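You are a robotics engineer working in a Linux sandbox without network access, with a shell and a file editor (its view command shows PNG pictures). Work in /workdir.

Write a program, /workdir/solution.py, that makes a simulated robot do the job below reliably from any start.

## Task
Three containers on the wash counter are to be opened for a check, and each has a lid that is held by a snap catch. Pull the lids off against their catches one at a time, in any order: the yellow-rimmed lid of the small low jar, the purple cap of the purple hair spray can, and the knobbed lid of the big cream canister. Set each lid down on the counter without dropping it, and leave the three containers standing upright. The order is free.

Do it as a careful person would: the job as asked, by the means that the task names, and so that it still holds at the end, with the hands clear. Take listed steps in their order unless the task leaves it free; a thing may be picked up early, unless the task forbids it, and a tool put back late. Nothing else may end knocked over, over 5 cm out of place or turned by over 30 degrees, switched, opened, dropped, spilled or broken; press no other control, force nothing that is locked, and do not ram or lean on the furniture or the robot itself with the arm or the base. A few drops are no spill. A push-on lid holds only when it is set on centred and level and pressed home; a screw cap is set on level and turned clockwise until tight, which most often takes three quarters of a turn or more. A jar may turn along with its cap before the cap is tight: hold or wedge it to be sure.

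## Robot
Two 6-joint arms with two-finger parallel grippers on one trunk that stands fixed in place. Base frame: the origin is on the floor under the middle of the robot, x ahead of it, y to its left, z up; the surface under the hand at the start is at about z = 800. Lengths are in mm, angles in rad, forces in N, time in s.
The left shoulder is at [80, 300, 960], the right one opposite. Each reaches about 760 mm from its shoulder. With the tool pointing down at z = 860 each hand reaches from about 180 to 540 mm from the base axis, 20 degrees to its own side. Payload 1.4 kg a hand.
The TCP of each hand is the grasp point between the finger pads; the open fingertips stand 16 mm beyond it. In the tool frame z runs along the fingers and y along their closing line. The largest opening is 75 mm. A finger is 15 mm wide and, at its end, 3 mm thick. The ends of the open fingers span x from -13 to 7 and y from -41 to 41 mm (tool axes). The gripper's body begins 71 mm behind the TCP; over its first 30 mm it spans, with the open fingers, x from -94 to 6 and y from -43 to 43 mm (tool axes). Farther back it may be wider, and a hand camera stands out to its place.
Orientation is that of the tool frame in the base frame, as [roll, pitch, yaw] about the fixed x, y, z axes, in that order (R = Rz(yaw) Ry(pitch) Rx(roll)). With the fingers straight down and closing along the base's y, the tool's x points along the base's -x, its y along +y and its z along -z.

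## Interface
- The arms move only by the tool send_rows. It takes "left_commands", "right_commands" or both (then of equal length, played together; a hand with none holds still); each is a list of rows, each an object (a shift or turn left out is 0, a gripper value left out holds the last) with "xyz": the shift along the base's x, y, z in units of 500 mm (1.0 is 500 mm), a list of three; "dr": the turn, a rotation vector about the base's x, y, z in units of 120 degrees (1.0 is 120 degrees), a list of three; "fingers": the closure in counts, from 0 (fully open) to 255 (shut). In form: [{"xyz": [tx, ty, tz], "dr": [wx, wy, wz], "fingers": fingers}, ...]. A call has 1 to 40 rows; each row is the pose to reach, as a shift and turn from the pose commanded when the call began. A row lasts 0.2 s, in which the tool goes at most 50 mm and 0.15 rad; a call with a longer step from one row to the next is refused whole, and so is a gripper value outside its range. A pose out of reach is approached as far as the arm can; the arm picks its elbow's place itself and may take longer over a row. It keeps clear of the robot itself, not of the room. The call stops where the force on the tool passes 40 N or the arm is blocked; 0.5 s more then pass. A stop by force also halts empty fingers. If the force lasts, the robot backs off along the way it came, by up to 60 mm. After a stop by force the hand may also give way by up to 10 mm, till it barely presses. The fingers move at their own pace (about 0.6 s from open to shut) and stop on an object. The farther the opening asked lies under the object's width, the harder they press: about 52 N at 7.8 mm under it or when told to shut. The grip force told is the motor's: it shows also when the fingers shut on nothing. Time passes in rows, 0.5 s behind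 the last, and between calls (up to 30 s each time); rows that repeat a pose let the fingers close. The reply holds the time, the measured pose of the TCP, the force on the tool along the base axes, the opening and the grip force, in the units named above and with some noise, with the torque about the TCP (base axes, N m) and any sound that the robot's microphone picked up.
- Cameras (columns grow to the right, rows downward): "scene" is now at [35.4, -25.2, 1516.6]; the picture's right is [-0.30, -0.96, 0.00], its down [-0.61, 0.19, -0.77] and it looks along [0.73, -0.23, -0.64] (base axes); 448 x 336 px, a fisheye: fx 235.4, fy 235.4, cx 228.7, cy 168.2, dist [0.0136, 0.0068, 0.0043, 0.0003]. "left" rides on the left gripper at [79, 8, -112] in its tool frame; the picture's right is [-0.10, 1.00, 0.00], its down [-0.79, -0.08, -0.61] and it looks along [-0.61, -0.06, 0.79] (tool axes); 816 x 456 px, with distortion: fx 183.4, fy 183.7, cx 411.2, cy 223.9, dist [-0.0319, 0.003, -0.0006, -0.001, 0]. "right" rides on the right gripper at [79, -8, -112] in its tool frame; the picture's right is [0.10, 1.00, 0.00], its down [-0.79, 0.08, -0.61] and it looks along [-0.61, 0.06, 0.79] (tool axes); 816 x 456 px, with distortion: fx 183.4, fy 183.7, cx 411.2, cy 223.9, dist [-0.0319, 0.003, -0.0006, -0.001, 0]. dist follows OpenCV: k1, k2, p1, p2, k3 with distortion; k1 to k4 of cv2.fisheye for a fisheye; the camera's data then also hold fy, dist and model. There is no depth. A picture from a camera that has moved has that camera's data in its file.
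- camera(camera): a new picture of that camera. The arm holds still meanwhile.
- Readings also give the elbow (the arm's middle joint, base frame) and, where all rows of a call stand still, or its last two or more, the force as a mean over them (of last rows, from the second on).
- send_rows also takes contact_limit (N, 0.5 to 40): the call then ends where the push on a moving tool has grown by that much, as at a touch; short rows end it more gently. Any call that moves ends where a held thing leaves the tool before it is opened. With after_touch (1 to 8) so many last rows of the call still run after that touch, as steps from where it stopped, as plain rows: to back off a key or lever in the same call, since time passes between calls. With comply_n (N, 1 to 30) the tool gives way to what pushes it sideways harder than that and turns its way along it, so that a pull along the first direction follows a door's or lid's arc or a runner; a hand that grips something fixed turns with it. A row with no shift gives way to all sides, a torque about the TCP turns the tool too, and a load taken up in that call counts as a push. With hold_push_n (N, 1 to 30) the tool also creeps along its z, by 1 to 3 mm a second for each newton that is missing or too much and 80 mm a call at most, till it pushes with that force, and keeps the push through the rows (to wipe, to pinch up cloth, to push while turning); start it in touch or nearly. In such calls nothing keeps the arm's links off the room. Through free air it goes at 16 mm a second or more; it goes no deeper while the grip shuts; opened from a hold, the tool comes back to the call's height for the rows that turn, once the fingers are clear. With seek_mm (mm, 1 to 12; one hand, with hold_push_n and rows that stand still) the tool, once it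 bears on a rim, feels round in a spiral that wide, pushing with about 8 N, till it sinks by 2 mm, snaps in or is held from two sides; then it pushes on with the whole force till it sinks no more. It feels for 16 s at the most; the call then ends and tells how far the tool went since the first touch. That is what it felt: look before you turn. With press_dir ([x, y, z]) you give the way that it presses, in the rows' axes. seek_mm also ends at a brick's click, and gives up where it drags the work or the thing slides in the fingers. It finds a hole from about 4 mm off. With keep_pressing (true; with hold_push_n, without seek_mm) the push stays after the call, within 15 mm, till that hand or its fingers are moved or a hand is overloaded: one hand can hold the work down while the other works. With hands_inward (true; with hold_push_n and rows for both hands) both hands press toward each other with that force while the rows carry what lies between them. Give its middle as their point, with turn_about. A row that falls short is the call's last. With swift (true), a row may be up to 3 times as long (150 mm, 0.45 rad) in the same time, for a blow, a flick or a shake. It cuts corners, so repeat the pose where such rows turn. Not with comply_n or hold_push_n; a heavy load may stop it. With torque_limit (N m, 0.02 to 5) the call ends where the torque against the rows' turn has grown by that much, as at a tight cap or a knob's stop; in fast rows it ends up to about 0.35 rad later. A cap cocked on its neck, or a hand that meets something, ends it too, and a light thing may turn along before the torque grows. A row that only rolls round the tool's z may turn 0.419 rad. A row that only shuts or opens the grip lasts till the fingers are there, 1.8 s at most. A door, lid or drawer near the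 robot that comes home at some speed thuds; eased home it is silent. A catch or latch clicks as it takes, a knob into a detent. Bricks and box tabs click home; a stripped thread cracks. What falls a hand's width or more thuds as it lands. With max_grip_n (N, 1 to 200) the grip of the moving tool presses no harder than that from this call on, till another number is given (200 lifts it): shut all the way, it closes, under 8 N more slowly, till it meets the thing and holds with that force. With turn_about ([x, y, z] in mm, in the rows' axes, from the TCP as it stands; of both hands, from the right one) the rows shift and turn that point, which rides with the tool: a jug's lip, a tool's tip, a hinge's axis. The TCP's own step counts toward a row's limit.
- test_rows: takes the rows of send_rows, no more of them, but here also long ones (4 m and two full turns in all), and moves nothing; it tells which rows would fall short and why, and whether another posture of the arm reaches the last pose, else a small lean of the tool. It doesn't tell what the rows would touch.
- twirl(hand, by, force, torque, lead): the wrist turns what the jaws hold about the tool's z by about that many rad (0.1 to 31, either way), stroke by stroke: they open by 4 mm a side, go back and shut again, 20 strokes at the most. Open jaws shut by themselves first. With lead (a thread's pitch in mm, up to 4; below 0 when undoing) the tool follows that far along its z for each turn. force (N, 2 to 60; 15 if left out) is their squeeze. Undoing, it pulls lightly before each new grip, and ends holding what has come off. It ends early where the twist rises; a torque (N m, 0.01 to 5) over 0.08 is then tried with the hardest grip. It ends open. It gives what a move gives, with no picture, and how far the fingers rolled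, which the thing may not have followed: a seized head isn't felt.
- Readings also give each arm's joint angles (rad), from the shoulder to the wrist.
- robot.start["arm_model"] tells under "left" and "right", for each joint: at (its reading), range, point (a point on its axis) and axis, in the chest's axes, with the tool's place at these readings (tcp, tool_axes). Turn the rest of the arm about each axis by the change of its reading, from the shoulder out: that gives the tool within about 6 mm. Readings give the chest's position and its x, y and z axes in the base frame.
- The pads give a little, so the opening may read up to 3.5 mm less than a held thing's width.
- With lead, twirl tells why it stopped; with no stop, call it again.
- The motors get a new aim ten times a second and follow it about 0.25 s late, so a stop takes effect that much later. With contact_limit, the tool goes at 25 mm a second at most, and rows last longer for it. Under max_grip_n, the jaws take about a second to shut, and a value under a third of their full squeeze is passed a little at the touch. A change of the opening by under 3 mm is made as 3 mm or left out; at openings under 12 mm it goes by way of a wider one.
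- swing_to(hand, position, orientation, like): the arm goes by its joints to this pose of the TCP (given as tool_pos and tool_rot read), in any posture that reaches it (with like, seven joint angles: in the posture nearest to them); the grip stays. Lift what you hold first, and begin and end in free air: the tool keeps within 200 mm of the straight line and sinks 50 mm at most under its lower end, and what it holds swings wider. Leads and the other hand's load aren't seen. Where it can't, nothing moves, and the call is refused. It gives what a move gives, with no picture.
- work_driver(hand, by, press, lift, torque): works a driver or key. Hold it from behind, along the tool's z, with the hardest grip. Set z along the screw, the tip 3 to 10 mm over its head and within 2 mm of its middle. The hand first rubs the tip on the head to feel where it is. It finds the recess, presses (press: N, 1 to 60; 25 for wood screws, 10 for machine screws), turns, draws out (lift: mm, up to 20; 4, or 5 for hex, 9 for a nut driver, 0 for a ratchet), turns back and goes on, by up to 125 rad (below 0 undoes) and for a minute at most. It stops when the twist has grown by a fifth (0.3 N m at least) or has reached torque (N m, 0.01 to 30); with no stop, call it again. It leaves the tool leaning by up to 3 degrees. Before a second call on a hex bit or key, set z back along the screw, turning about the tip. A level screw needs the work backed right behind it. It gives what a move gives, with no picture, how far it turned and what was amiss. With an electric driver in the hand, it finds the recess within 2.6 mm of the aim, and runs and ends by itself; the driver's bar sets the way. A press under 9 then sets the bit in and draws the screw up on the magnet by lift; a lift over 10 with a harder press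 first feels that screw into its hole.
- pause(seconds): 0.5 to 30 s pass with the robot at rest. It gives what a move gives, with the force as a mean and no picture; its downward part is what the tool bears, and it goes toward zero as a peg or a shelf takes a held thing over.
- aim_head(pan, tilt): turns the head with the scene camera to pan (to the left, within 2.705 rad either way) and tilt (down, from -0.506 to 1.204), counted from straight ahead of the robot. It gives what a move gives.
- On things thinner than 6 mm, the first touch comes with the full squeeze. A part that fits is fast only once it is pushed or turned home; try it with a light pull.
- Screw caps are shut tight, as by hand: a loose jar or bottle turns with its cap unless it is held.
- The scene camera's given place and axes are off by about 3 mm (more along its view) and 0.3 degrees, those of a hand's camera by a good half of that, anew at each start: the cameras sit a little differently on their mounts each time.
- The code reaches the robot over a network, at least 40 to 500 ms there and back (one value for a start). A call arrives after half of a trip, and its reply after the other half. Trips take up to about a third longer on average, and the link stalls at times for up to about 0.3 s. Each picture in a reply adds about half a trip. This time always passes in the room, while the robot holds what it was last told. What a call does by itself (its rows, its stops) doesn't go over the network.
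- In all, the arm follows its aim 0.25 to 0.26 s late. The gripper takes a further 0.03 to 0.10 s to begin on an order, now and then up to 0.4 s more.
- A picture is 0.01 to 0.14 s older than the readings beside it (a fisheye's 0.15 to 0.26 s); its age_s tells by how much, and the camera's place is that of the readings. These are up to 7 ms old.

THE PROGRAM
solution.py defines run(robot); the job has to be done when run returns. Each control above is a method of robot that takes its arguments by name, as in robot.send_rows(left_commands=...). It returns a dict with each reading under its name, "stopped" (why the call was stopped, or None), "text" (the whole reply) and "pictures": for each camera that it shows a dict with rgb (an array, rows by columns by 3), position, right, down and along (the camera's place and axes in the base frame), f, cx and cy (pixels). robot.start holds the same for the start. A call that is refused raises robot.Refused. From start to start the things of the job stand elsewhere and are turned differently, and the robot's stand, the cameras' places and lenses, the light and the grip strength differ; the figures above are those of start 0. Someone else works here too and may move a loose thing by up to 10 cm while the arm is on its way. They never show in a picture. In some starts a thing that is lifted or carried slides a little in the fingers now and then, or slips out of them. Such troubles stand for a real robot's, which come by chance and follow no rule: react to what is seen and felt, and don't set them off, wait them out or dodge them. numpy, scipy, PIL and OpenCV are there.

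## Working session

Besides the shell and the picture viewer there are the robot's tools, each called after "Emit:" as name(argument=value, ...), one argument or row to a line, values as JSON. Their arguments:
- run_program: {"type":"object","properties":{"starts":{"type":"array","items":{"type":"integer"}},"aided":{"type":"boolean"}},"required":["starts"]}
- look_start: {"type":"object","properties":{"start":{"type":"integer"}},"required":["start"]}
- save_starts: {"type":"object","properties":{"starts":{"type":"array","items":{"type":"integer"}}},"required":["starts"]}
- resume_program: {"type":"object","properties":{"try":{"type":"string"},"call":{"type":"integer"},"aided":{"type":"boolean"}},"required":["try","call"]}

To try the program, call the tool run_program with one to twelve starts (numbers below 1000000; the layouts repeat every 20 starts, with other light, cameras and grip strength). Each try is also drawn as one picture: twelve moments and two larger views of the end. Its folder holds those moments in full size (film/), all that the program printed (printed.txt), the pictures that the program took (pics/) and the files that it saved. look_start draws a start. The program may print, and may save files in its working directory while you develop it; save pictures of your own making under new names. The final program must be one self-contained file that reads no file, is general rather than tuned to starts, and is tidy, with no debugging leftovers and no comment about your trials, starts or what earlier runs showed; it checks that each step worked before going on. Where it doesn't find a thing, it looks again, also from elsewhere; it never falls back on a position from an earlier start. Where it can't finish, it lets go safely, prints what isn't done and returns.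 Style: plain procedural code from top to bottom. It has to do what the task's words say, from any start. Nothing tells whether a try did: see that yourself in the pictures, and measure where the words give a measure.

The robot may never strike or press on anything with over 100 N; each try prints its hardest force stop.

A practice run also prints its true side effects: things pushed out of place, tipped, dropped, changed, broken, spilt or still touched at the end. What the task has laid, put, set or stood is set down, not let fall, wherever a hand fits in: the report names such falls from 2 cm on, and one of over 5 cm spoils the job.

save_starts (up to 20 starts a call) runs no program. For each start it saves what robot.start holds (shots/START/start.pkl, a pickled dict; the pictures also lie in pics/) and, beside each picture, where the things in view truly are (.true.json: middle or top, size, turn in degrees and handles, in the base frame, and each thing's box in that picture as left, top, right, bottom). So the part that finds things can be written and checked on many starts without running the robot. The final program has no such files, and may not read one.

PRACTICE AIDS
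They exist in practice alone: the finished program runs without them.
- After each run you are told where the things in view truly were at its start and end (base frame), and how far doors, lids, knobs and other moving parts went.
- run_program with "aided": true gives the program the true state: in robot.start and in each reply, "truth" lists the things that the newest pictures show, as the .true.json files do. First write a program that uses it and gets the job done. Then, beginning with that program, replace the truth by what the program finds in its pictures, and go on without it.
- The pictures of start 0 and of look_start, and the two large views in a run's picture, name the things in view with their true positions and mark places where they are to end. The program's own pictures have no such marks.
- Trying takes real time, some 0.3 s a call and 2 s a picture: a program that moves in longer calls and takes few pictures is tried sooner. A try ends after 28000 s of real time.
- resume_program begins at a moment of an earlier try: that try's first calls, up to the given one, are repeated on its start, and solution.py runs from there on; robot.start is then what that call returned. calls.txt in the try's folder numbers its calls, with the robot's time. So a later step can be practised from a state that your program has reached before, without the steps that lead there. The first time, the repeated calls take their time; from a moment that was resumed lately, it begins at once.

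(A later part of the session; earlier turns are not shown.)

```bash
cd /workdir; cat p2.py
```

```text
def best_change(picture, shape, expected, doubt, contrast, widths):
    """Searches round an expected pose for the change that gives the most contrast across a thing's outline.

    A change is a shift along x, y, z and a lean about x, y; `doubt` is its covariance.
    """
    points, normals = outline(picture, shape, expected)
    spokes = points @ expected[:3, :3].T
    random = np.random.default_rng(0)
    centre, spread = np.zeros(5), 2 * doubt
    for count, width in zip((3000, 800, 800, 800), widths):
        trials = random.multivariate_normal(centre, spread, count)
        swung = np.cross(np.c_[trials[:, 3:], np.zeros(count)][:, None], spokes)
        pixels = project(picture, expected[:3, 3] + trials[:, None, :3] + spokes + swung)
        score = contrast(pixels - width * normals, pixels + width * normals).mean(1)
        best = trials[np.argsort(0.004 * (trials @ np.linalg.inv(doubt) * trials).sum(1) - score)[:15]]
        centre, spread = best.mean(0), np.cov(best.T) + doubt / 60
    DBG['score'] = score.max()
    return centre


def range_by_lid(picture, expected, change, left_over):
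    """Corrects the distance of the canister's small knob by the outline of the wide lid under it."""
    rgb = np.log(balanced(picture, expected[:2, 3], 90) + 0.05)
    knob = changed(expected, change)
    ray = np.r_[knob[:3, 3] - picture['position'], 0, 0]
    ray /= np.linalg.norm(ray)

    def contrast(inside, outside):
        step = sample(rgb, inside) - sample(rgb, outside)
        return np.tanh(4 * np.abs(step[..., 1]) + 8 * np.abs(step[..., 0] - step[..., 2]))

    doubt = np.diag([0.5, 0.5, 0.5, 0.06, 0.06]) ** 2 + 12 ** 2 * np.outer(ray, ray)
    farther = best_change(picture, CANISTER_LID, knob, doubt, contrast, (2.5, 2, 1.5, 1.5))
    DBG['lid'] = farther
    gain = left_over @ ray / (ray @ left_over @ ray + 1)
    return change + gain * (farther @ ray), left_over - np.outer(gain, ray @ left_over)


def fit_outline(picture, shape, expected, doubt):
    """Fits a lid's coloured part to a hand camera's picture.

    Returns the change from the expected pose, its covariance and the share of the outline that was found.
    """
    rgb = balanced(picture, expected[:2, 3], 90)
    colour = tint(rgb, shape['colour'])
    whiten = np.linalg.inv(np.linalg.cholesky(doubt))

    def contrast(inside, outside):
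        return sample(colour, inside) - sample(colour, outside)

    def misses(change):
        return ((project(picture, apply(changed(expected, change), points)) - found) * normals).sum(1)[valid]

    def costs(change):
        scaled = misses(change) / (0.3 * reach)
        return np.r_[0.5 * np.sign(scaled) * np.sqrt(np.log1p(scaled ** 2)), whiten @ change]

    centre = best_change(picture, shape, expected, doubt, contrast, (5, 4, 3, 3))
    for reach in (7, 4, 3, 2, 2):
        pose = changed(expected, centre)
        points, normals = outline(picture, shape, pose)
        found, valid = edges(rgb, colour, project(picture, apply(pose, points)), normals, reach)
        fit = least_squares(costs, centre, x_scale=np.sqrt(np.diag(doubt)))
        centre = fit.x
    DBG['fit'] = (project(picture, apply(changed(expected, centre), points)), found, valid, normals)
    return centre, np.linalg.inv(fit.jac.T @ fit.jac), (np.abs(misses(centre)) < 1).sum() / len(points)


def changed(pose, change):
    result = spin([change[3], change[4], 0]) @ pose
    result[:3, 3] = pose[:3, 3] + change[:3]
    return result


def look(robot, hand, name, expected, doubt):
    """Finds a lid with a hand's camera, corrects the arm's joint errors by it and returns its pose, or None."""
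    arm, picture = arms[hand], dict(robot.camera(camera=hand)['pictures'][hand])
    correction = tool(hand) @ np.linalg.inv(tool_at(hand, arm['q'] - arm['error']))
    picture['position'] = apply(correction, picture['position'])
    for axis in ('right', 'down', 'along'):
        picture[axis] = correction[:3, :3] @ picture[axis]

    def seen_with(error):
        pose = tool(hand) @ np.linalg.inv(tool_at(hand, arm['q'] + error)) @ expected
        lean = np.cross(expected[:3, 2], pose[:3, 2])
        return np.r_[pose[:3, 3] - expected[:3, 3], lean[:2]]

    effect = np.array([seen_with(error) / 1e-4 for error in 1e-4 * np.eye(6)]).T
    arm_doubt = arm['doubt'] + np.diag(JOINT_DOUBT / 5) ** 2
    total = effect @ arm_doubt @ effect.T + np.diag(doubt) ** 2
    change, left_over, share = fit_outline(picture, SHAPES[name], expected, total)
    if name == 'canister':
        change, left_over = range_by_lid(picture, expected, change, left_over)
    surprise = np.sqrt(change @ np.linalg.solve(total, change))
    trace('look', hand, name, change[:3], np.degrees(change[3:]), f'share {share:.2f} surprise {surprise:.1f}', picture=picture)
    if share < 0.35 or surprise > 5.5:
        return None
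    gain = arm_doubt @ effect.T @ np.linalg.inv(total)
    in_hand = np.linalg.inv(tool(hand)) @ changed(expected, change)
    for key in ('q', 'aim', 'error'):
        arm[key] = arm[key] + gain @ change
    arm['doubt'] = arm_doubt - gain @ (total - left_over) @ gain.T
    return tool(hand) @ in_hand


def search(picture, shape, height):
    """Looks for a lid at a given height in the head camera's picture. Returns its x, y and a score."""
    rgb = balanced(picture, (520, 0), 250)
    colour = tint(rgb, shape['colour'])
    grid = plane(np.arange(180, 800, 2.0), np.arange(-560, 560, 2.0), height)
    patches = cv2.dilate((sample(colour, project(picture, grid)) > 0.45).astype(np.uint8), np.ones((3, 3)))
    best = None, 0
    for column, row, width, length, area in cv2.connectedComponentsWithStats(patches)[2][1:]:
        if not 30 < area < 4000:
            continue
        cells = grid[row:row + length, column:column + width].reshape(-1, 3)
        points, normals = outline(picture, shape, shift(*cells.mean(0)))
        pixels = project(picture, cells[:, None] + points)
        contrast = sample(colour, pixels - 1.5 * normals) - sample(colour, pixels + 1.5 * normals)
        if shape['colour'] == 'brown':   # the knob is ringed by its light lid
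            contrast -= np.clip(0.8 - sample(rgb[..., 1], pixels + 3 * normals), 0, 1)
        score = contrast.mean(1) - (0 if 'label' in shape else contrast.std(1))
        if score.max() > best[1]:
            best = cells[score > 0.95 * score.max(), :2].mean(0), score.max()
    return best


def map_counter(picture):
    """For a grid of spots, the distance to the nearest thing that isn't bare counter."""
    grid = plane(np.arange(150, 800, 5.0), np.arange(-600, 600, 5.0), COUNTER)
    rgb = cv2.GaussianBlur(sample(balanced(picture, (520, 0), 250), project(picture, grid)), (0, 0), 1)
    r, g, b = np.moveaxis(np.log(rgb + 0.02), -1, 0)
    steep = np.hypot(*np.gradient(g))
    bare = (np.abs(g + 0.1) < 0.6) & (np.abs((r + b) / 2 - g) < 0.065) & (b - r < 0.16) & (steep < 0.06)
    room = 5 * cv2.distanceTransform(np.pad(bare, 1).astype(np.uint8), cv2.DIST_L2, 5)[1:-1, 1:-1]
    edge = grid[np.argmax(bare[:, 70:170].mean(1) > 0.5), 0, 0]
    counter.update(spots=grid[..., :2].reshape(-1, 2), room=room.ravel(), edge=edge)
    DBG['map'] = rgb, bare


def survey(robot, camera='scene'):
    """Updates the places of the closed containers from a new picture. Returns it and how far those seen have moved."""
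    picture, moved = robot.camera(camera=camera)['pictures'][camera], {}
    for name, shape in SHAPES.items():
        if name not in unlatched and name not in homes:
            place, score = search(picture, shape, COUNTER + shape['height'])
            trace('survey', name, place, round(float(score), 2))
            if score > 0.35:
                moved[name] = np.linalg.norm(place - places.setdefault(name, place))
                if moved[name] > 6:
                    places[name] = place
    return picture, moved


# ------------------------------------------------------------------ motion

def read(reply):
    for hand in SIDE:
        pose = shift(*reply[hand + '_tool_pos'])
        pose[:3, :3] = Rotation.from_euler('xyz', reply[hand + '_tool_rot']).as_matrix()
        q = inverse(hand, pose)
        arm = arms.setdefault(hand, dict(aim=q, error=np.zeros(6), doubt=np.diag(JOINT_DOUBT ** 2), load=None))
        arm.update(q=q + arm['error'], gap=reply[hand + '_finger_gap'])
    sounds.extend(line for line in reply['text'].splitlines() if line.startswith('heard'))
    return reply


def tool_at(hand, q):
    return forward(hand, q)[-1]


def tool(hand):
    return tool_at(hand, arms[hand]['q'])


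def jacobian(hand):
    """The tool's shift and turn per radian of each joint."""
    moves = [difference(tool(hand), tool_at(hand, arms[hand]['q'] + change)) for change in 1e-4 * np.eye(6)]
    return np.reshape(moves, (6, 6)).T / 1e-4


def play(robot, paths, opening=None, **options):
    """Sends each hand's joint angles as rows of tool poses."""
    for first in range(0, len(next(iter(paths.values()))), 40):
        commands, ends = {}, {}
        for hand, path in paths.items():
            error, rows = arms[hand]['error'], commands.setdefault(hand + '_commands', [])
            start = tool_at(hand, arms[hand]['aim'] - error)
            for q in path[first:first + 40]:
                ends[hand] = np.clip(q - error, JOINT_MIN + 0.01, JOINT_MAX - 0.01) + error
                step, rotation = difference(start, tool_at(hand, ends[hand] - error))
                rows.append({'xyz': (step / 500).tolist(), 'dr': (rotation / np.radians(120)).tolist()})
                if opening is not None:
                    rows[-1]['fingers'] = int(round(255 * (1 - opening / 75)))
        reply = read(robot.send_rows(**commands, **options))
        for hand in paths:
            arms[hand]['aim'] = arms[hand]['q'] if reply['stopped'] else ends[hand]
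        if reply['stopped']:
            raise Setback(reply['stopped'])


def rows_along(hand, q_at, step):
    """Samples q_at(0..1), easing in and out, so that the tool goes no farther than `step` in a row."""
    count = 1
    while True:
        path = [q_at(share) for share in (1 - np.cos(np.linspace(0, np.pi, count + 1))) / 2]
        moves = [difference(tool_at(hand, a), tool_at(hand, b)) for a, b in zip(path, path[1:])]
        worst = max(max(np.linalg.norm(shifted), 330 * np.linalg.norm(turned)) for shifted, turned in moves) / step
        if worst <= 1:
            return path[1:]
        if count > 400:
            raise Setback('the ' + hand + ' arm cannot follow its path')
        count = max(count + 1, int(count * worst))


def joint_rows(hand, start, end, step):
    return rows_along(hand, lambda share: start + share * (end - start), step)


def steer(robot, hand, aim, step=15):
    path = joint_rows(hand, arms[hand]['aim'], aim, step)
    play(robot, {hand: path + path[-1:]})


def slide(robot, hand, goal, step=18):
    """Moves the tool along a straight line, leading each joint by what its friction will hold back."""
    arm, start = arms[hand], tool(hand)
    shifted, turned = difference(start, goal)
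    lead = arm['aim'] - arm['q']
    needed = inverse(hand, goal) - arm['q']
    new_lead = np.where(np.abs(needed) > 0.004, JOINT_FRICTION * np.sign(needed), np.clip(lead, -0.01, 0.01))

    def q_at(share):
        pose = spin(share * turned) @ start
        pose[:3, 3] = start[:3, 3] + share * shifted
        return inverse(hand, pose) + lead + min(1, 3 * share) * (new_lead - lead)

    path = rows_along(hand, q_at, step)
    play(robot, {hand: path + path[-1:]})


def settle(robot, hand, goal, within):
    """Corrects the command until the tool rests at the goal despite friction. Returns the distance left.

    Shoulder and elbow stick and then jump by some millimetres, so the other joints make up small errors.
    """
    arm, smooth, weights = arms[hand], [0, 3, 4, 5], np.repeat([1, 40], 3)
    for _ in range(10):
        off = np.concatenate(difference(tool(hand), goal))
        if np.linalg.norm(off[:3]) < within and np.linalg.norm(off[3:]) < 0.03:
            break
        effect, missing = jacobian(hand), np.zeros(6)
        missing[smooth] = np.linalg.lstsq(weights[:, None] * effect[:, smooth], weights * off, rcond=None)[0]
        rest = off - effect @ missing
        if np.linalg.norm(rest[:3]) > 0.8 * within or np.linalg.norm(rest[3:]) > 0.025:
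            missing = inverse(hand, goal) - arm['q']
        lead = arm['aim'] - arm['q']
        reverses = (missing * lead < 0) & (np.abs(missing) > 0.002)
        lead = np.where(reverses, 0.3 * JOINT_FRICTION * np.sign(missing), np.clip(lead, -0.025, 0.025))
        steer(robot, hand, arm['q'] + missing + lead)
    return np.linalg.norm(tool(hand)[:3, 3] - goal[:3, 3])


def lead_for(hand, force, point):
    """How far the command has to lead the soft joints for the tool to exert a force at a point."""
    return np.r_[force, np.cross(point - tool(hand)[:3, 3], force)] @ jacobian(hand) / JOINT_STIFFNESS


def ease_off(robot, hand):
    arm = arms[hand]
    steer(robot, hand, arm['q'] + np.clip(arm['aim'] - arm['q'], -JOINT_FRICTION, JOINT_FRICTION))


def grip(robot, hand, opening, force=200):
    play(robot, {hand: [arms[hand]['aim']] * 4}, opening, max_grip_n=force)


def holds(hand, width):
    return width - 4.5 < arms[hand]['gap'] < width + 2


# ---------------------------------------------------------------- planning

def tool_spheres(hand):
    spheres, load = hand_spheres(hand, round(arms[hand]['gap'])), arms[hand]['load']
    if load is None:
        return spheres
    name, pose = load
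    radius, depth = SHAPES[name]['radius'], SHAPES[name]['depth']
    angles = np.linspace(0, 2 * np.pi, 16, endpoint=False)
    rim = apply(pose, [((radius - 5) * np.cos(a), (radius - 5) * np.sin(a), 5 - depth) for a in angles])
    return np.vstack([spheres, np.c_[rim, np.full(len(rim), 5)]])


def body_of(hand):
    return arm_spheres(hand, arms[hand]['q'], tool_spheres(hand))


def obstacles(ignore=None):
    """Upright cylinders (x, y, radius, top): the robot's trunk, the containers and the lids laid down."""
    things = [(0, 0, 120, 1600)]
    for name, place in places.items():
        if name != ignore:
            things.append((*place, SHAPES[name]['radius'], COUNTER + SHAPES[name]['top']))
            if name not in unlatched:
                things.append((*place, 12, COUNTER + SHAPES[name]['height'] + 8))
    for name, place in laid.items():
        things.append((*place, SHAPES[name]['radius'], COUNTER + SHAPES[name]['depth'] + 12))
    return things


def clearance(spheres, ignore=None):
    """The least distance to the things on the counter and to the basin, which stands behind them."""
    basin = np.maximum(counter['edge'] + 330 - spheres[:, 0], spheres[:, 2] - COUNTER - 125) - spheres[:, 3]
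    return min([basin.min()] + [gap_to_cylinder(spheres, *thing) for thing in obstacles(ignore)])


def route(hand, goal, margin=35):
    """Way points in joint space that keep clear of everything, as far as the start and the goal do."""
    spheres, other, start = tool_spheres(hand), body_of(OTHER[hand]), arms[hand]['q']

    def room_at(q):
        body = arm_spheres(hand, q, spheres)
        return np.array([clearance(body), (body[:, 2] - body[:, 3]).min() - COUNTER, gap_between(body, other)])

    ends = [(q, room_at(q) - 3) for q in (start, goal)]

    def is_clear(a, b):
        for q in np.linspace(a, b, int(np.abs(b - a).max() / 0.03) + 2):
            needed = np.min([room + 60 * np.abs(q - end).max() for end, room in ends], axis=0)
            if np.any(room_at(q) < np.minimum(needed, margin)):
                return False
        return True

    if is_clear(start, goal):
        return [goal]
    random = np.random.default_rng(0)
    trees = [[[start]], [[goal]]]
    for attempt in range(1500):
        via = start + random.random() * (goal - start) + random.normal(0, 0.15 + attempt / 1000, 6)
        via = np.clip(via, JOINT_MIN + 0.1, JOINT_MAX - 0.1)
        if room_at(via).min() < margin:
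            continue
        links = []
        for tree in trees:
            nearest = min(tree, key=lambda path: np.linalg.norm(path[-1] - via))
            link = next((path for path in (tree[0], nearest) if is_clear(path[-1], via)), None)
            if link:
                links.append(link)
                tree.append(link + [via])
        if len(links) == 2:
            return links[0][1:] + [via] + links[1][::-1]
    raise Setback('no free way for the ' + hand + ' arm')


def travel(robot, hand, goal, step=42):
    stops = [arms[hand]['aim']] + route(hand, inverse(hand, goal))
    path = [q for a, b in zip(stops, stops[1:]) for q in joint_rows(hand, a, b, step)]
    play(robot, {hand: path + path[-1:]})
    if np.abs(arms[hand]['aim'] - arms[hand]['q']).max() > 0.1:
        raise Setback('the ' + hand + ' arm did not arrive')


def parked(hand):
    return grasp((290, 390 * SIDE[hand], 1010), 20 * SIDE[hand], 35, (0, 0))


def upright(name, place):
    return shift(*place, COUNTER + SHAPES[name]['height'])


def tipped(place, heading, angle):
    """The jar's pose when it is tipped over the edge of its foot towards a heading."""
    edge = turn('z', np.radians(heading)) @ shift(SHAPES['jar']['body_width'] / 2, 0, -SHAPES['jar']['height'])
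    return upright('jar', place) @ edge @ turn('y', np.radians(angle)) @ np.linalg.inv(edge)


def stations(point, heading, tilt, pad, steps):
    """The tool poses, in a thing's frame, by which a hand closes in: so far back and up from its hold, then there."""
    hold, way = grasp(point, heading, tilt, pad), turn('z', np.radians(heading))[:3, 0]
    return [shift(*(up * UP - back * way)) @ hold for back, up in steps] + [hold]


def assess(hand, name, way, things, lift=0):
    """Rates a hand's way to a thing in each of the given poses; None if the arm can't reach all of it."""
    poses = [thing @ station for thing in things for station in way] + [things[-1] @ shift(0, 0, lift) @ way[-1]]
    postures = []
    for pose in poses:
        postures.append(inverse(hand, pose, 0.12))
        if postures[-1] is None:
            return None
    bodies = [arm_spheres(hand, q, hand_spheres(hand, 75)) for q in postures]
    return dict(hand=hand, way=way, room=min(clearance(body, name) for body in bodies),
                strain=np.abs(postures[-1][4:]).sum(), bodies=bodies[-len(way) - 1:-1])


def plan_lift(name):
    """The hand and its way to a lid that one hand can take off."""
    thing, options = upright(name, places[name]), []
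    pad, tilts = {'canister': ((-3, 5), (45, 35, 55)), 'can': ((-1, 7), (40, 25)), 'jar': ((0, 12), (25, 32))}[name]
    for hand, tilt, heading in product(SIDE, tilts, range(-90, 91, 10)):
        pull = assess(hand, name, stations((0, 0, 0), heading, tilt, pad, [(60, 55), (27, 15)]), [thing], 60)
        if pull and pull['room'] > 15:
            options.append((min(pull['room'], 50) - 15 * pull['strain'] - abs(tilt - tilts[0]) / 2, pull))
    if not options:
        raise Setback('the lid of the ' + name + ' is out of reach')
    return max(options, key=lambda option: option[0])[1]


def plan_pair(name, pairs_at):
    """The holding hand, the pulling hand and the nearest place at which both fit round a container."""
    radius, best = SHAPES[name]['radius'], None
    for aside in sorted(product(range(-200, 1, 25), range(-200, 201, 25)), key=np.linalg.norm):
        place = places[name] + aside
        if best and best[0] > 30 - np.linalg.norm(aside) / 8:
            break
        path = np.c_[np.linspace(places[name], place, 9), np.tile([COUNTER, radius], (9, 1))]
        if any(aside) and (place[0] < counter['edge'] + radius + 28 or clearance(path[1:], name) < 12):
            continue
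        for hold, pull, bonus in pairs_at(place):
            room = min(hold['room'], pull['room'])
            score = min(room, 30) - np.linalg.norm(aside) / 8
            rank = score + bonus + min(room, 60) / 5 - hold['strain'] - pull['strain']
            if room > 12 and (best is None or rank > best[1]):
                best = score, rank, hold, pull, place
    if best is None:
        raise Setback('the hands do not fit round the ' + name)
    trace('plan ' + name, best[2]['hand'], best[2]['heading'], best[2].get('swing'), 'aside', best[4] - places[name], 'pull', best[3]['heading'], best[3]['tilt'], f"apart {best[3]['apart']:.0f} room {best[2]['room']:.0f} {best[3]['room']:.0f}")
    return best[2:]


def can_pairs(place):
    """Ways to hold the can from one side and pull its cap from the other; the holder may swing it on the way there."""
    thing = upright('can', place)
    for hand, heading in product(SIDE, range(60, 121, 10)):
        heading *= -SIDE[hand]
        pulls = []
        for offset, tilt in product((170, 180, 190), (28, 40, 53)):
            way = stations((0, 0, 0), heading + offset, tilt, (-1, 7), [(55, 50), (28, 20)])
            pull = assess(OTHER[hand], 'can', way, [thing], 45)
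            if pull:
                pulls.append(dict(pull, heading=heading + offset, tilt=tilt))
        for swing in range(0, 61, 10) if pulls else ():
            swung = turn('z', np.radians(swing * SIDE[hand]))
            way = stations((0, 0, -66), heading, 78, (-1, 9), [(80, 35), (35, 6)])
            ends = [upright('can', end) @ swung for end in (places['can'], homes.get('can', places['can']))]
            hold = assess(hand, 'can', way, ends + [thing])
            for pull in pulls if hold else ():
                apart = min(gap_between(hold['bodies'][-1], body) for body in pull['bodies'])
                if apart > 10:
                    yield dict(hold, swung=swung, heading=heading, swing=swing), dict(pull, apart=apart), apart - swing / 3


def jar_pairs(place):
    """Ways to tip the jar by its lid and to take its body with the other hand from the raised side."""
    for hand, heading in product(SIDE, range(-90, 91, 10)):
        leaning = shift(0, 0, 3) @ tipped(place, heading, JAR_TIP)
        way = stations(JAR_PINCH, heading, 88, (-1, 9), [(85, -8), (44, 0)])
        hold = assess(hand, 'jar', way, [tipped(homes.get('jar', places['jar']), heading, JAR_TIP), leaning])
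        for offset, tilt in product((75, 90, 105), (18, 25, 32)) if hold and hold['room'] > 12 else ():
            across = heading + offset * SIDE[hand]
            way = stations((0, 0, 0), across, tilt, (0, 12), [(60, 50), (28, 8)])
            pull = assess(OTHER[hand], 'jar', way, [upright('jar', places['jar']), leaning], 35)
            if pull:
                apart = min(gap_between(pull['bodies'][-1], body) for body in hold['bodies'])
                if apart > 6:
                    yield dict(hold, heading=heading), dict(pull, heading=across, tilt=tilt, apart=apart), 2 * apart


def plan_spot(hand, keep_clear):
    """A bare spot for the carried lid, well away from the closed containers, and the tool pose that lays it there."""
    name, held = arms[hand]['load']
    shape, spots = SHAPES[name], counter['spots']
    spheres, beside = tool_spheres(hand), body_of(OTHER[hand])
    pointing = np.arctan2(*np.cross(np.linalg.inv(held)[:3, 1], UP)[1::-1])
    cost = np.linalg.norm(spots - places[name], axis=1) / 2 - 3 * np.minimum(counter['room'] - shape['radius'], 40)
    for other in set(places) - unlatched:
        cost -= np.minimum(np.linalg.norm(spots - places[other], axis=1), 260)
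    for margin in (28, 14):
        free = (counter['room'] > shape['radius'] + margin - 8) & (spots[:, 0] < counter['edge'] + 235 - shape['radius'])
        for x, y, radius in [thing[:3] for thing in obstacles()] + list(keep_clear):
            free &= np.hypot(spots[:, 0] - x, spots[:, 1] - y) > radius + shape['radius'] + margin
        for spot, swing in product(spots[free][np.argsort(cost[free])][::3], (0, 0.5, -0.5)):
            azimuth = np.arctan2(spot[1] - 300 * SIDE[hand], spot[0] - 60)
            pose = shift(*spot, COUNTER + shape['depth']) @ turn('z', azimuth + swing - pointing) @ np.linalg.inv(held)
            postures = [inverse(hand, near, 0.12) for near in (pose, shift(0, 0, 45) @ pose, pose @ shift(0, 0, -70))]
            if all(q is not None for q in postures):
                bodies = [arm_spheres(hand, q, spheres) for q in postures]
                if min(min(clearance(body), gap_between(body, beside)) for body in bodies) > margin:
                    return spot, pose
    raise Setback('no free spot for the lid of the ' + name)
```

```bash
cd /workdir; cat p3.py; cat sol_dev.py; cat dev.py; cat tv.sh
```

```text
# --------------------------------------------------------------- the steps

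def close_in(robot, hand, name, thing, way, doubt=(5, 5, 2, 0.015, 0.015)):
    """Brings an open hand to its hold on a thing, looking at each station. Returns the thing's pose."""
    travel(robot, hand, thing @ way[0])
    for moved, distance in survey(robot)[1].items():
        if distance > 15:
            raise Setback('the ' + moved + ' has been moved')
    for station, within in zip(way[1:], (3, 1.5)):
        thing = look(robot, hand, name, thing, doubt)
        if thing is None:
            raise Setback('the ' + hand + ' camera does not find the lid of the ' + name)
        slide(robot, hand, thing @ station)
        left = settle(robot, hand, thing @ station, within)
        trace('settled', hand, round(left, 1))
        if left > 6:
            raise Setback('something is in the way of the ' + hand + ' hand')
    return thing


def take(robot, hand, width):
    grip(robot, hand, 0)
    trace('take', hand, arms[hand]['gap'], picture='take')
    if not holds(hand, width):
        raise Setback(f"the {hand} fingers closed to {arms[hand]['gap']:.0f} mm instead of {width} mm")


def touch_down(robot, hand, pose):
    """Lowers what the hand holds until the counter stops it; `pose` is where that is expected."""
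    slide(robot, hand, shift(0, 0, 14) @ pose, step=14)
    heights = [tool(hand)[2, 3]]
    for above in range(8, -44, -4):
        steer(robot, hand, inverse(hand, shift(0, 0, above) @ pose), step=6)
        heights.append(tool(hand)[2, 3])
        trace('down', above, round(heights[-1] - pose[2, 3], 1))
        if len(heights) > 3 and heights[-4] - heights[-1] < 3.5:
            trace('landed', picture='landed')
            return
    raise Setback('no counter under the ' + hand + ' hand')


def carry(robot, hand, pose, lift=22):
    """Takes a held container low over the counter to where the tool has `pose`, and sets it down."""
    if np.abs(inverse(hand, pose) - arms[hand]['q']).max() > 0.06:
        slide(robot, hand, shift(0, 0, lift) @ tool(hand))
        trace('lifted', picture='lifted')
        slide(robot, hand, shift(0, 0, lift) @ pose)
        trace('carried', picture='carried')
        touch_down(robot, hand, pose)


def popped():
    return any('pop' in sound for sound in sounds)


def pull_off(robot, name, lid, puller, holder=None):
    """Pulls at a lid and then rocks it a little until its catch lets go, while the holder pulls the other way."""
    axis, edge, taken = lid[:3, 2], apply(lid, (0, 0, -SHAPES[name]['depth'])), tool(puller)
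    rocked = shift(*edge) @ spin(0.01 * np.cross(taken[:3, 1], axis)) @ shift(*-edge) @ taken
    rock = {puller: (inverse(puller, rocked) - arms[puller]['q']) / 0.01, holder: 0}
    hands = [hand for hand in (puller, holder) if hand]
    rest = {hand: arms[hand]['aim'] for hand in hands}
    lead = {hand: lead_for(hand, axis if hand == puller else -axis, edge) for hand in hands}
    most = {hand: min(7, 55 / np.linalg.norm(jacobian(hand)[:3] @ lead[hand])) for hand in hands}
    for effort in range(1, 13):
        if name in unlatched or popped():
            break
        play(robot, {hand: [rest[hand] + min(part, most[hand]) * lead[hand] + 0.022 * max(part - 3, 0) * rock[hand]
                            for part in (effort - 0.5, effort, effort)] for hand in hands})
        rise = (tool(puller) - taken)[:3, 3] @ axis
        trace('pull', effort, 'rise', round(rise, 1), picture='pull')
        if rise > 15:
            break
    if name not in unlatched and not popped():
        play(robot, {hand: list(np.linspace(arms[hand]['aim'], rest[hand], 8)) for hand in hands})
        raise Setback('the catch of the ' + name + ' did not let go')
    unlatched.add(name)
    arms[puller]['load'] = name, np.linalg.inv(taken) @ lid
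    slide(robot, puller, shift(*(SHAPES[name]['depth'] + 22) * axis) @ taken)
    if holder:
        steer(robot, holder, rest[holder])
    trace('off', picture='off')


def lay_down(robot, hand, keep_clear=()):
    name = arms[hand]['load'][0]
    survey(robot)
    spot, pose = plan_spot(hand, keep_clear)
    trace('spot', spot)
    travel(robot, hand, shift(0, 0, 45) @ pose, step=30)
    touch_down(robot, hand, pose)
    if not holds(hand, SHAPES[name]['lid_width']):
        raise Setback('the lid of the ' + name + ' has slipped from the fingers')
    laid[name], arms[hand]['load'] = spot, None
    withdraw(robot, hand)


def withdraw(robot, hand):
    """Lays down the lid that a hand may still carry, lets go, draws the fingers out and parks the arm."""
    load = arms[hand]['load']
    if load and holds(hand, SHAPES[load[0]]['lid_width']):
        return lay_down(robot, hand)
    arms[hand]['load'] = None
    if np.linalg.norm(difference(tool(hand), parked(hand))[0]) > 40:
        ease_off(robot, hand)
        grip(robot, hand, 75)
        slide(robot, hand, tool(hand) @ shift(0, 0, -70))
        travel(robot, hand, parked(hand))


def swept(hand, pose):
    """Circles (x, y, radius) on the counter that a hand passes low over on its way to a pose and away from it."""
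    ends = arms[hand]['q'], inverse(hand, pose), inverse(hand, pose @ shift(0, 0, -70))
    postures = np.vstack([np.linspace(a, b, 5) for a, b in zip(ends, ends[1:])])
    spheres = np.vstack([arm_spheres(hand, q, hand_spheres(hand, 75)) for q in postures])
    circles = spheres[spheres[:, 2] - spheres[:, 3] < COUNTER + 70][:, [0, 1, 3]]
    return list(circles) + [(*tool_at(hand, q)[:2, 3], 45) for q in postures]


def lift_lid(robot, name):
    """Takes off with one hand the lid of the heavy canister, or a lid that lies loose on its container."""
    pull = plan_lift(name)
    lid = close_in(robot, pull['hand'], name, upright(name, places[name]), pull['way'])
    take(robot, pull['hand'], SHAPES[name]['lid_width'])
    pull_off(robot, name, lid, pull['hand'])
    lay_down(robot, pull['hand'])


def open_can(robot):
    hold, pull, place = plan_pair('can', can_pairs)
    holder, puller, shape = hold['hand'], pull['hand'], SHAPES['can']
    can = close_in(robot, holder, 'can', upright('can', places['can']) @ hold['swung'], hold['way'])
    take(robot, holder, shape['body_width'])
    held = np.linalg.inv(tool(holder)) @ can
    home = shift(*(homes.setdefault('can', places['can']) - places['can']), 0) @ tool(holder)
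    try:
        carry(robot, holder, upright('can', place) @ np.linalg.inv(held))
        places['can'] = (tool(holder) @ held)[:2, 3]
        cap = close_in(robot, puller, 'can', upright('can', places['can']), pull['way'])
        take(robot, puller, shape['lid_width'])
        pull_off(robot, 'can', cap, puller, holder)
        lay_down(robot, puller, swept(holder, home))
    finally:
        withdraw(robot, puller)
        if holds(holder, shape['body_width']):
            carry(robot, holder, home)
        places['can'] = (tool(holder) @ held)[:2, 3]
        withdraw(robot, holder)


def stand_jar_up(robot, hand, heading, held):
    """Sets the tipped jar on its edge at its place and lets it swing upright in a light grip."""
    leaning = tipped(homes['jar'], heading, JAR_TIP)
    carry(robot, hand, leaning @ np.linalg.inv(held), 18)
    trace('home', picture='home')
    grip(robot, hand, 0, force=4)
    start = tool(hand)
    for angle in (25, 15, 5, 0):
        sunk = apply(tipped(homes['jar'], heading, angle), JAR_PINCH) - apply(leaning, JAR_PINCH)
        slide(robot, hand, shift(*sunk) @ start)
        trace('right', angle, picture='right')
    places['jar'] = homes['jar']


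def open_jar(robot):
    hold, pull, place = plan_pair('jar', jar_pairs)
    holder, puller, shape = hold['hand'], pull['hand'], SHAPES['jar']
    lid = close_in(robot, puller, 'jar', upright('jar', places['jar']), pull['way'])
    take(robot, puller, shape['lid_width'])
    held = np.linalg.inv(tool(puller)) @ lid
    home = shift(*(homes.setdefault('jar', places['jar']) - places['jar']), 0) @ tool(puller)
    leaning = shift(0, 0, 3) @ tipped(place, hold['heading'], JAR_TIP) @ np.linalg.inv(held)
    try:
        slide(robot, puller, shift(0, 0, 14) @ tool(puller))
        slide(robot, puller, shift(0, 0, 10) @ leaning)
        settle(robot, puller, leaning, 2.5)
        places['jar'] = place
        trace('tipped', picture='tipped')
        jar = close_in(robot, holder, 'jar', tool(puller) @ held, hold['way'], doubt=(4, 4, 4, 0.03, 0.03))
        take(robot, holder, shape['body_width'])
        in_holder = np.linalg.inv(tool(holder)) @ jar
        pull_off(robot, 'jar', tool(puller) @ held, puller, holder)
    except Setback:
        withdraw(robot, holder)
        if popped():
            unlatched.add('jar')
            arms[puller]['load'] = 'jar', held
        elif holds(puller, shape['lid_width']):
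            carry(robot, puller, home)
            places['jar'] = homes['jar']
        raise
    try:
        lay_down(robot, puller, swept(holder, tipped(homes['jar'], hold['heading'], JAR_TIP) @ np.linalg.inv(in_holder)))
    finally:
        withdraw(robot, puller)
        if holds(holder, shape['body_width']):
            stand_jar_up(robot, holder, hold['heading'], in_holder)
        withdraw(robot, holder)


def run(robot):
    read(robot.start)
    robot.aim_head(pan=0, tilt=0.85)
    map_counter(survey(robot)[0])
    for hand in SIDE:
        slide(robot, hand, shift(-20, 0, 100) @ tool(hand), step=40)
        travel(robot, hand, parked(hand))
    for name in list(SHAPES) * 2:
        if name in unlatched:
            continue
        try:
            map_counter(survey(robot)[0])
            sounds.clear()
            if name == 'canister':
                lift_lid(robot, name)
            elif name == 'can':
                open_can(robot)
            else:
                open_jar(robot)
        except (Setback, robot.Refused) as trouble:
            print(name + ':', trouble)
            trace('SETBACK', trouble, picture='setback')
            for hand in SIDE:
                withdraw(robot, hand)


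DBG = {}


def trace(*words, picture=None):
    pass
import sys,traceback
sys.path.insert(0,'/workdir')
import importlib,prog,dev
def run(robot):
    importlib.reload(prog);dev.harness(robot,prog)
import pickle,numpy as np
np.set_printoptions(precision=1,suppress=True,linewidth=170)
class Spy:
    def __init__(s,robot):
        s.out=None;s.robot=robot;s.start=robot.start;s.Refused=robot.Refused;s.log=[('start',{},robot.start)];s.last=robot.start;s.truth=robot.start.get('truth')
    def __getattr__(s,name):
        f=getattr(s.robot,name)
        def call(**kw):
            r=f(**kw)
            if 'left_tool_pos' in r: s.last=r
            if r.get('truth') and r.get('pictures'): s.truth=r['truth']
            s.log.append((name,kw,r))
            extra=s.extra(r)
            if name not in('camera','test_rows') and (extra or r.get('stopped')): print('   #',len(s.log)-1,r.get('t'),name,[e[:150] for e in extra],file=getattr(s,'out',None))
            return r
        return call
    def extra(s,r):
        return [l for l in r['text'].split('\n') if l.strip() and not l.startswith(('t:','left_','right_','chest','head pan','left joints','right joints'))]
    def show(s,h,tag=''):
        r=s.last
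        print(f'[{len(s.log)-1}]',tag,h,np.array(r[h+'_tool_pos']),np.degrees(r[h+'_tool_rot']),'F',np.array(r[h+'_force']),'gap',r[h+'_finger_gap'],r[h+'_grip_force'])
    def things(s,T=None):
        out={}
        for t in T or s.truth:
            n={'body butter jar':'jar','hair spray can':'can','canister':'tin'}.get(t['name'])
            if t['name']=='lid': n='knob' if 'handles' in t else 'rim' if max(t['size'])>60 else 'cap'
            if n: out[n]=t
        return out
    def tr(s,*names):
        T=s.things();print('      truth',*[f"{n} {np.array(T[n]['centre'])} {T[n]['tilt']}°" for n in names if n in T])
    def save(s): pickle.dump(s.log,open('log.pkl','wb'))
def harness(robot,prog,order=None):
    import traceback,cv2,vt_draw
    spy=Spy(robot);lines=open('trace.txt','w');aided=bool(robot.start.get('truth'))
    def trace(*w,picture=None):
        extra=''
        if isinstance(picture,str):
            if aided:
                spy.camera(camera='scene');T=spy.things()
                extra=' ~ '+' '.join(f"{n} {np.array(T[n]['centre']).astype(int).tolist()} {T[n]['tilt']}°" for n in T if n in spy.focus)
        elif picture is not None:
            cv2.imwrite(f'fit_{len(spy.log)-1:03d}.png',vt_draw.draw(picture,prog.DBG['fit'])[...,::-1])
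        if w[0]=='plan jar': spy.focus=('jar','rim')
        if w[0]=='plan can': spy.focus=('can','cap')
        if w[0]=='look' and w[2]=='canister': spy.focus=('tin','knob')
        print(f'[{len(spy.log)-1}]',*w,extra,file=lines,flush=True)
    spy.focus=();spy.out=lines;prog.trace=trace
    try: prog.run(spy)
    except Exception: print(traceback.format_exc()[-200:]);print(traceback.format_exc(),file=lines)
    finally: spy.save();lines.close()
# tv.sh run [pattern]
grep -v -e survey -e '^  File' -e '^    *[a-z~^]' -e Traceback -e '^$' -e '\] down' runs/$1/trace.txt | grep -E "${2:-.}" | cut -c1-${3:-150}
```

```bash
cd /workdir; ls runs | tail -20; cat lg.py; ./tv.sh 016_start17 'pull|off|take|heard|plan' 170; echo; ./tv.sh 016_start1 'pull|off|take|heard|plan' 170
```

```text
010_start25
010_start36
011_start20
011_start39
011_start42
012_start21
013_start4
014_start0
014_start1
014_start13
014_start17
014_start2
014_start9
015_start4
016_start1
016_start13
016_start17
016_start2
017_start2
018_start2
import sys,pickle,numpy as np
np.set_printoptions(precision=1,suppress=True,linewidth=200)
L=pickle.load(open(sys.argv[1]+'/log.pkl','rb'));h=sys.argv[4]
for i in range(int(sys.argv[2]),min(len(L),int(sys.argv[3])+1)):
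    n,kw,r=L[i]
    if h+'_tool_pos' not in r: continue
    c=kw.get(h+'_commands')
    s=f"cmd {500*np.array(c[-1]['xyz'])} {120*np.array(c[-1]['dr'])} n{len(c)}" if c else '-'
    print(i,r['t'],s,'pos',np.array(r[h+'_tool_pos']),np.degrees(r[h+'_tool_rot']),'F',np.array(r[h+'_force']),'q',np.degrees(r[h+'_joint angles']).round().astype(int),r[h+'_finger_gap'],r['stopped'] or '',[l[:100] for l in r['text'].split('\n') if l.strip() and not l.startswith(('t:','left_','right_','chest','head pan','left joints','right joints'))] or '')
[17] take right 0.0  ~ tin [605, -142, 869] 2° knob [602, -141, 945] 2°
[23] plan can left -80 10 aside [ -75. -100.] pull 90 53 apart 16 room 93 84 
[33] take left 47.0  ~ can [550, 224, 877] 0° cap [550, 224, 944] 0°
[54] take right 47.0  ~ can [476, 129, 877] 1° cap [475, 130, 944] 1°
[56] pull 1 rise 0.8  ~ can [476, 129, 877] 1° cap [475, 130, 944] 1°
   # 57 93.5 send_rows ['heard: pop']
[58] pull 2 rise 5.6  ~ can [476, 129, 877] 0° cap [476, 131, 949] 1°
[61] off  ~ can [477, 129, 877] 0° cap [467, 123, 962] 3°
[92] plan jar right 70 None aside [0. 0.] pull -20 25 apart 12 room 44 35 
[100] take left 71.0  ~ jar [501, -3, 825] 0° rim [501, -3, 848] 0°
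   # 111 188.8 send_rows ['heard: pop']
[112] take right 61.4  ~ jar [510, 21, 836] 35° rim [516, 34, 859] 35°
[115] off  ~ jar [510, 21, 836] 35° rim [521, 49, 875] 35°
[153] take right 20.0  ~ tin [605, -141, 869] 2° knob [603, -140, 945] 2°
[155] pull 1 rise 0.1  ~ tin [605, -141, 869] 2° knob [603, -140, 945] 2°
[157] pull 2 rise 0.6  ~ tin [605, -141, 869] 2° knob [603, -140, 945] 2°
   # 158 262.2 send_rows ['heard: pop']
[159] pull 3 rise 3.8  ~ tin [607, -141, 869] 2° knob [606, -138, 947] 3°
[161] off  ~ tin [607, -141, 869] 2° knob [599, -140, 1003] 2°

   # 17 21.9 send_rows ['heard: pop']
[18] take right 19.5  ~ tin [657, -291, 869] 2° knob [655, -288, 944] 2°
[20] off  ~ tin [655, -291, 869] 2° knob [651, -288, 1003] 2°
[35] plan can left -90 10 aside [-50. -50.] pull 80 53 apart 16 room 83 92 
[44] take left 47.0  ~ can [601, 91, 877] 0° cap [601, 91, 944] 0°
[68] take right 46.6  ~ can [556, 41, 877] 0° cap [556, 41, 944] 0°
   # 69 84.3 send_rows ['heard: pop']
[70] pull 1 rise 0.4  ~ can [557, 41, 877] 0° cap [557, 42, 944] 0°
   # 71 86.1 send_rows ['heard: snap']
[73] off  ~ can [546, 35, 878] 3° cap [549, 36, 945] 3°
   # 75 96.5 send_rows ['heard: pop']
```

```bash
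cd /workdir; python3 lg.py runs/016_start17 53 64 right; python3 lg.py runs/016_start17 53 64 left; echo;  python3 lg.py runs/016_start1 67 76 right; cat jl.py; python3 jl.py runs/016_start1 67 76 right; python3 jl.py runs/016_start17 53 64 right
```

```text
53 89.5 cmd [0. 0. 0.] [0. 0. 0.] n4 pos [472.9 133.8 968.9] [-174.3   52.2  -84.9] F [-6.5 -5.1 -0.4] q [ 39  51   0  45  43  53 -39] 47.0  
55 91.5 cmd [1.3 2.4 7.6] [ 1.1 -0.8  0.3] n3 pos [473.4 134.2 969.7] [-174.2   52.2  -84.9] F [3.3 2.1 1.8] q [ 39  51   0  45  44  53 -39] 47.0  
57 93.5 cmd [1.2 2.3 7.6] [ 1.1 -0.8  0.3] n3 pos [474.  135.  974.6] [-173.3   53.   -84. ] F [-2.1 -2.4 -1. ] q [ 39  50   0  45  43  53 -39] 47.0  ['heard: pop']
59 95.9 cmd [-25.1 -23.3 -43.3] [-11.3  12.1  -0.6] n5 pos [467.  130.  988.1] [-179.6   50.5  -88.4] F [-5.9 -5.   4.6] q [ 39  58   0  25  60  52 -40] 47.0  
60 97.3 - pos [465.8 129.5 984.4] [179.6  50.1 -88.9] F [-6.5 -5.   2.1] q [ 39  58   0  25  60  52 -40] 47.0  
63 107.8 cmd [ -14.3 -431.7  -44.1] [  1.4 -16.4 -91.8] n40 pos [ 433.9 -314.3  888.4] [-177.    53.7 -178.5] F [4.5 0.  1.3] q [ -2  -2   0 145 -16  90  -2] 47.0  
64 109.1 cmd [-1.6 -0.7 -1.5] [ 0.   0.1 -0.3] n2 pos [ 432.2 -315.2  886.8] [-176.8   53.7 -178.7] F [ 4.4 -0.7 -2.8] q [ -2  -2   0 145 -17  91  -2] 47.0  
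53 89.5 - pos [468.4 134.7 891.9] [157.8  78.7  76.8] F [-1.7  0.6  4.3] q [  2  28   0 120 -15  15 -47] 47.0  
55 91.5 cmd [-1.3  0.9 -4.7] [0.5 0.9 0.5] n3 pos [468.4 133.7 891.6] [158.4  78.8  77.3] F [-1.2  2.2  5.3] q [  2  28   0 120 -15  15 -46] 47.0  
57 93.5 cmd [-1.3  0.9 -4.7] [0.5 0.9 0.4] n3 pos [468.7 134.  891.3] [159.7  78.8  78.8] F [-1.   0.6  6.3] q [  2  29   0 120 -15  16 -46] 47.0  ['heard: pop']
59 95.9 - pos [468.7 133.8 891.3] [159.9  78.8  79. ] F [0.4 1.2 4.4] q [  2  29   0 120 -15  16 -46] 47.0  
60 97.3 cmd [ 2.6 -1.8  9.4] [-1.  -1.9 -0.9] n2 pos [468.9 134.  891.8] [159.6  78.8  78.8] F [-1.4  1.2  3.8] q [  2  28   0 120 -15  15 -46] 47.0  
63 107.8 - pos [471.9 132.4 894.8] [150.4  78.5  69.3] F [-0.4 -0.5  3. ] q [  2  29   0 120 -17  15 -46] 46.6  
64 109.1 - pos [471.9 132.4 894.8] [150.4  78.5  69.3] F [0.1 0.2 3.2] q [  2  29   0 120 -17  15 -46] 46.6  

67 83.0 cmd [0. 0. 0.] [0. 0. 0.] n4 pos [551.8  31.6 966.4] [-177.5   54.5  -97.7] F [-5.  -2.1 -0.1] q [ 25  50   0  48  43  49 -40] 46.6  
69 84.3 cmd [1.7 1.9 7.4] [ 0.8 -1.   0.3] n3 pos [552.9  31.8 966.8] [-177.    54.8  -97.2] F [6.8 1.4 2.3] q [ 25  50   0  48  42  49 -40] 46.6  ['heard: pop']
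71 86.1 cmd [-19.5  -9.2  -6.4] [-4.7  9.6 -0.1] n6 pos [549.1  27.4 968.9] [ 177.    50.6 -102. ] F [-1.   0.4 -1.3] q [ 25  58   0  29  59  50 -41] 46.6  ['heard: snap']
72 87.1 - pos [549.1  27.4 968.9] [ 177.    50.6 -102. ] F [-2.4  0.3 -1.4] q [ 25  58   0  29  59  50 -41] 46.6  
75 96.5 cmd [  7.3  34.8 123.6] [ 10.8 -13.7 -32.8] n40 pos [ 541.9   56.  1090.8] [-176.    64.1 -128.6] F [-2.8 -2.5 -0.8] q [34 31  0 61 24 78 -8] 46.6  ['heard: pop']
76 101.4 cmd [ -48.  -105.1 -199.7] [ -5.6   8.5 -16.5] n22 pos [496.  -47.  888.8] [-178.9   54.4 -148.2] F [ 0.8 -0.8  0.8] q [ 30  23   0 114 -12  90  -1] 46.6  
import sys,pickle,numpy as np,prog
from scipy.spatial.transform import Rotation as Ro
np.set_printoptions(precision=0,suppress=True,linewidth=200)
def seq(run):
    L=pickle.load(open(run+'/log.pkl','rb'));cmd={};prev={}
    def P(r,h):
        T=np.eye(4);T[:3,3]=r[h+'_tool_pos'];T[:3,:3]=Ro.from_euler('xyz',r[h+'_tool_rot']).as_matrix();return T
    for i,(n,kw,r) in enumerate(L):
        if 'left_tool_pos' not in r: continue
        for h in('left','right'):
            q=prog.inverse(h,P(r,h))
            if h not in cmd: cmd[h]=P(r,h);prev[h]=q
            c=kw.get(h+'_commands') if n=='send_rows' else None
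            if c:
                a0=prog.inverse(h,cmd[h])
                T=cmd[h].copy();T[:3,3]+=500*np.array(c[-1].get('xyz',[0,0,0]));T[:3,:3]=Ro.from_rotvec(np.radians(120)*np.array(c[-1].get('dr',[0,0,0]))).as_matrix()@T[:3,:3];cmd[h]=T
                a=prog.inverse(h,T)
                yield i,h,a-a0,q-prev[h],a-q,q,r
            prev[h]=q
            if r.get('stopped'): cmd[h]=P(r,h)
if __name__=='__main__':
    f=lambda v:' '.join(f'{1000*x:5.0f}' for x in v)
    for i,h,da,dq,lag,q,r in seq(sys.argv[1]):
        if int(sys.argv[2])<=i<=int(sys.argv[3]) and h==sys.argv[4]: print(f'{i:3d} dcmd',f(da),'| moved',f(dq),'| lag',f(lag))
 67 dcmd     0     0     0     0     0     0 | moved     1     5    -9    -1     3     7 | lag    -0    11    -4    -5    -8    -4
 69 dcmd    -0    -7    -5   -11     7     0 | moved    -1    -1     3    -8     3    -2 | lag     1     5   -12    -8    -3    -3
 71 dcmd     1   167  -363   382    -3     1 | moved     2   148  -335   292   -20   -16 | lag     0    23   -40    82    14    15
 75 dcmd   146  -487   606  -705  -508   576 | moved   143  -473   560  -603  -492   583 | lag     2     9     7   -20    -3     8
 76 dcmd   -66  -150   923  -607  -193   111 | moved   -63  -147   930  -624  -204   119 | lag    -1     6    -0    -4     8    -0
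 53 dcmd     0     0     0     0     0     0 | moved    -1     2    -3    -2    -6    -2 | lag     3     2    13    -6     1     0
 55 dcmd     0    -7    -5   -12     7     0 | moved     0     3    -8     3    -2     1 | lag     3    -7    16   -21    10    -1
 57 dcmd     0    -7    -5   -12     7     0 | moved    -2    -9     7   -13     9    -0 | lag     5    -5     5   -20     8    -1
 59 dcmd     2   206  -334   417   -22    -0 | moved    -1   145  -366   307     9    -8 | lag     8    56    37    90   -24     6
 63 dcmd  -719 -1130  2071 -1435  -646   655 | moved  -711 -1062  2089 -1337  -663   659 | lag    -1   -11     6    -6    -7     3
 64 dcmd    -2    -1     8    -5    -2     2 | moved     0    -1    10    -8    -7     2 | lag    -3   -10     4    -3    -3     3
```

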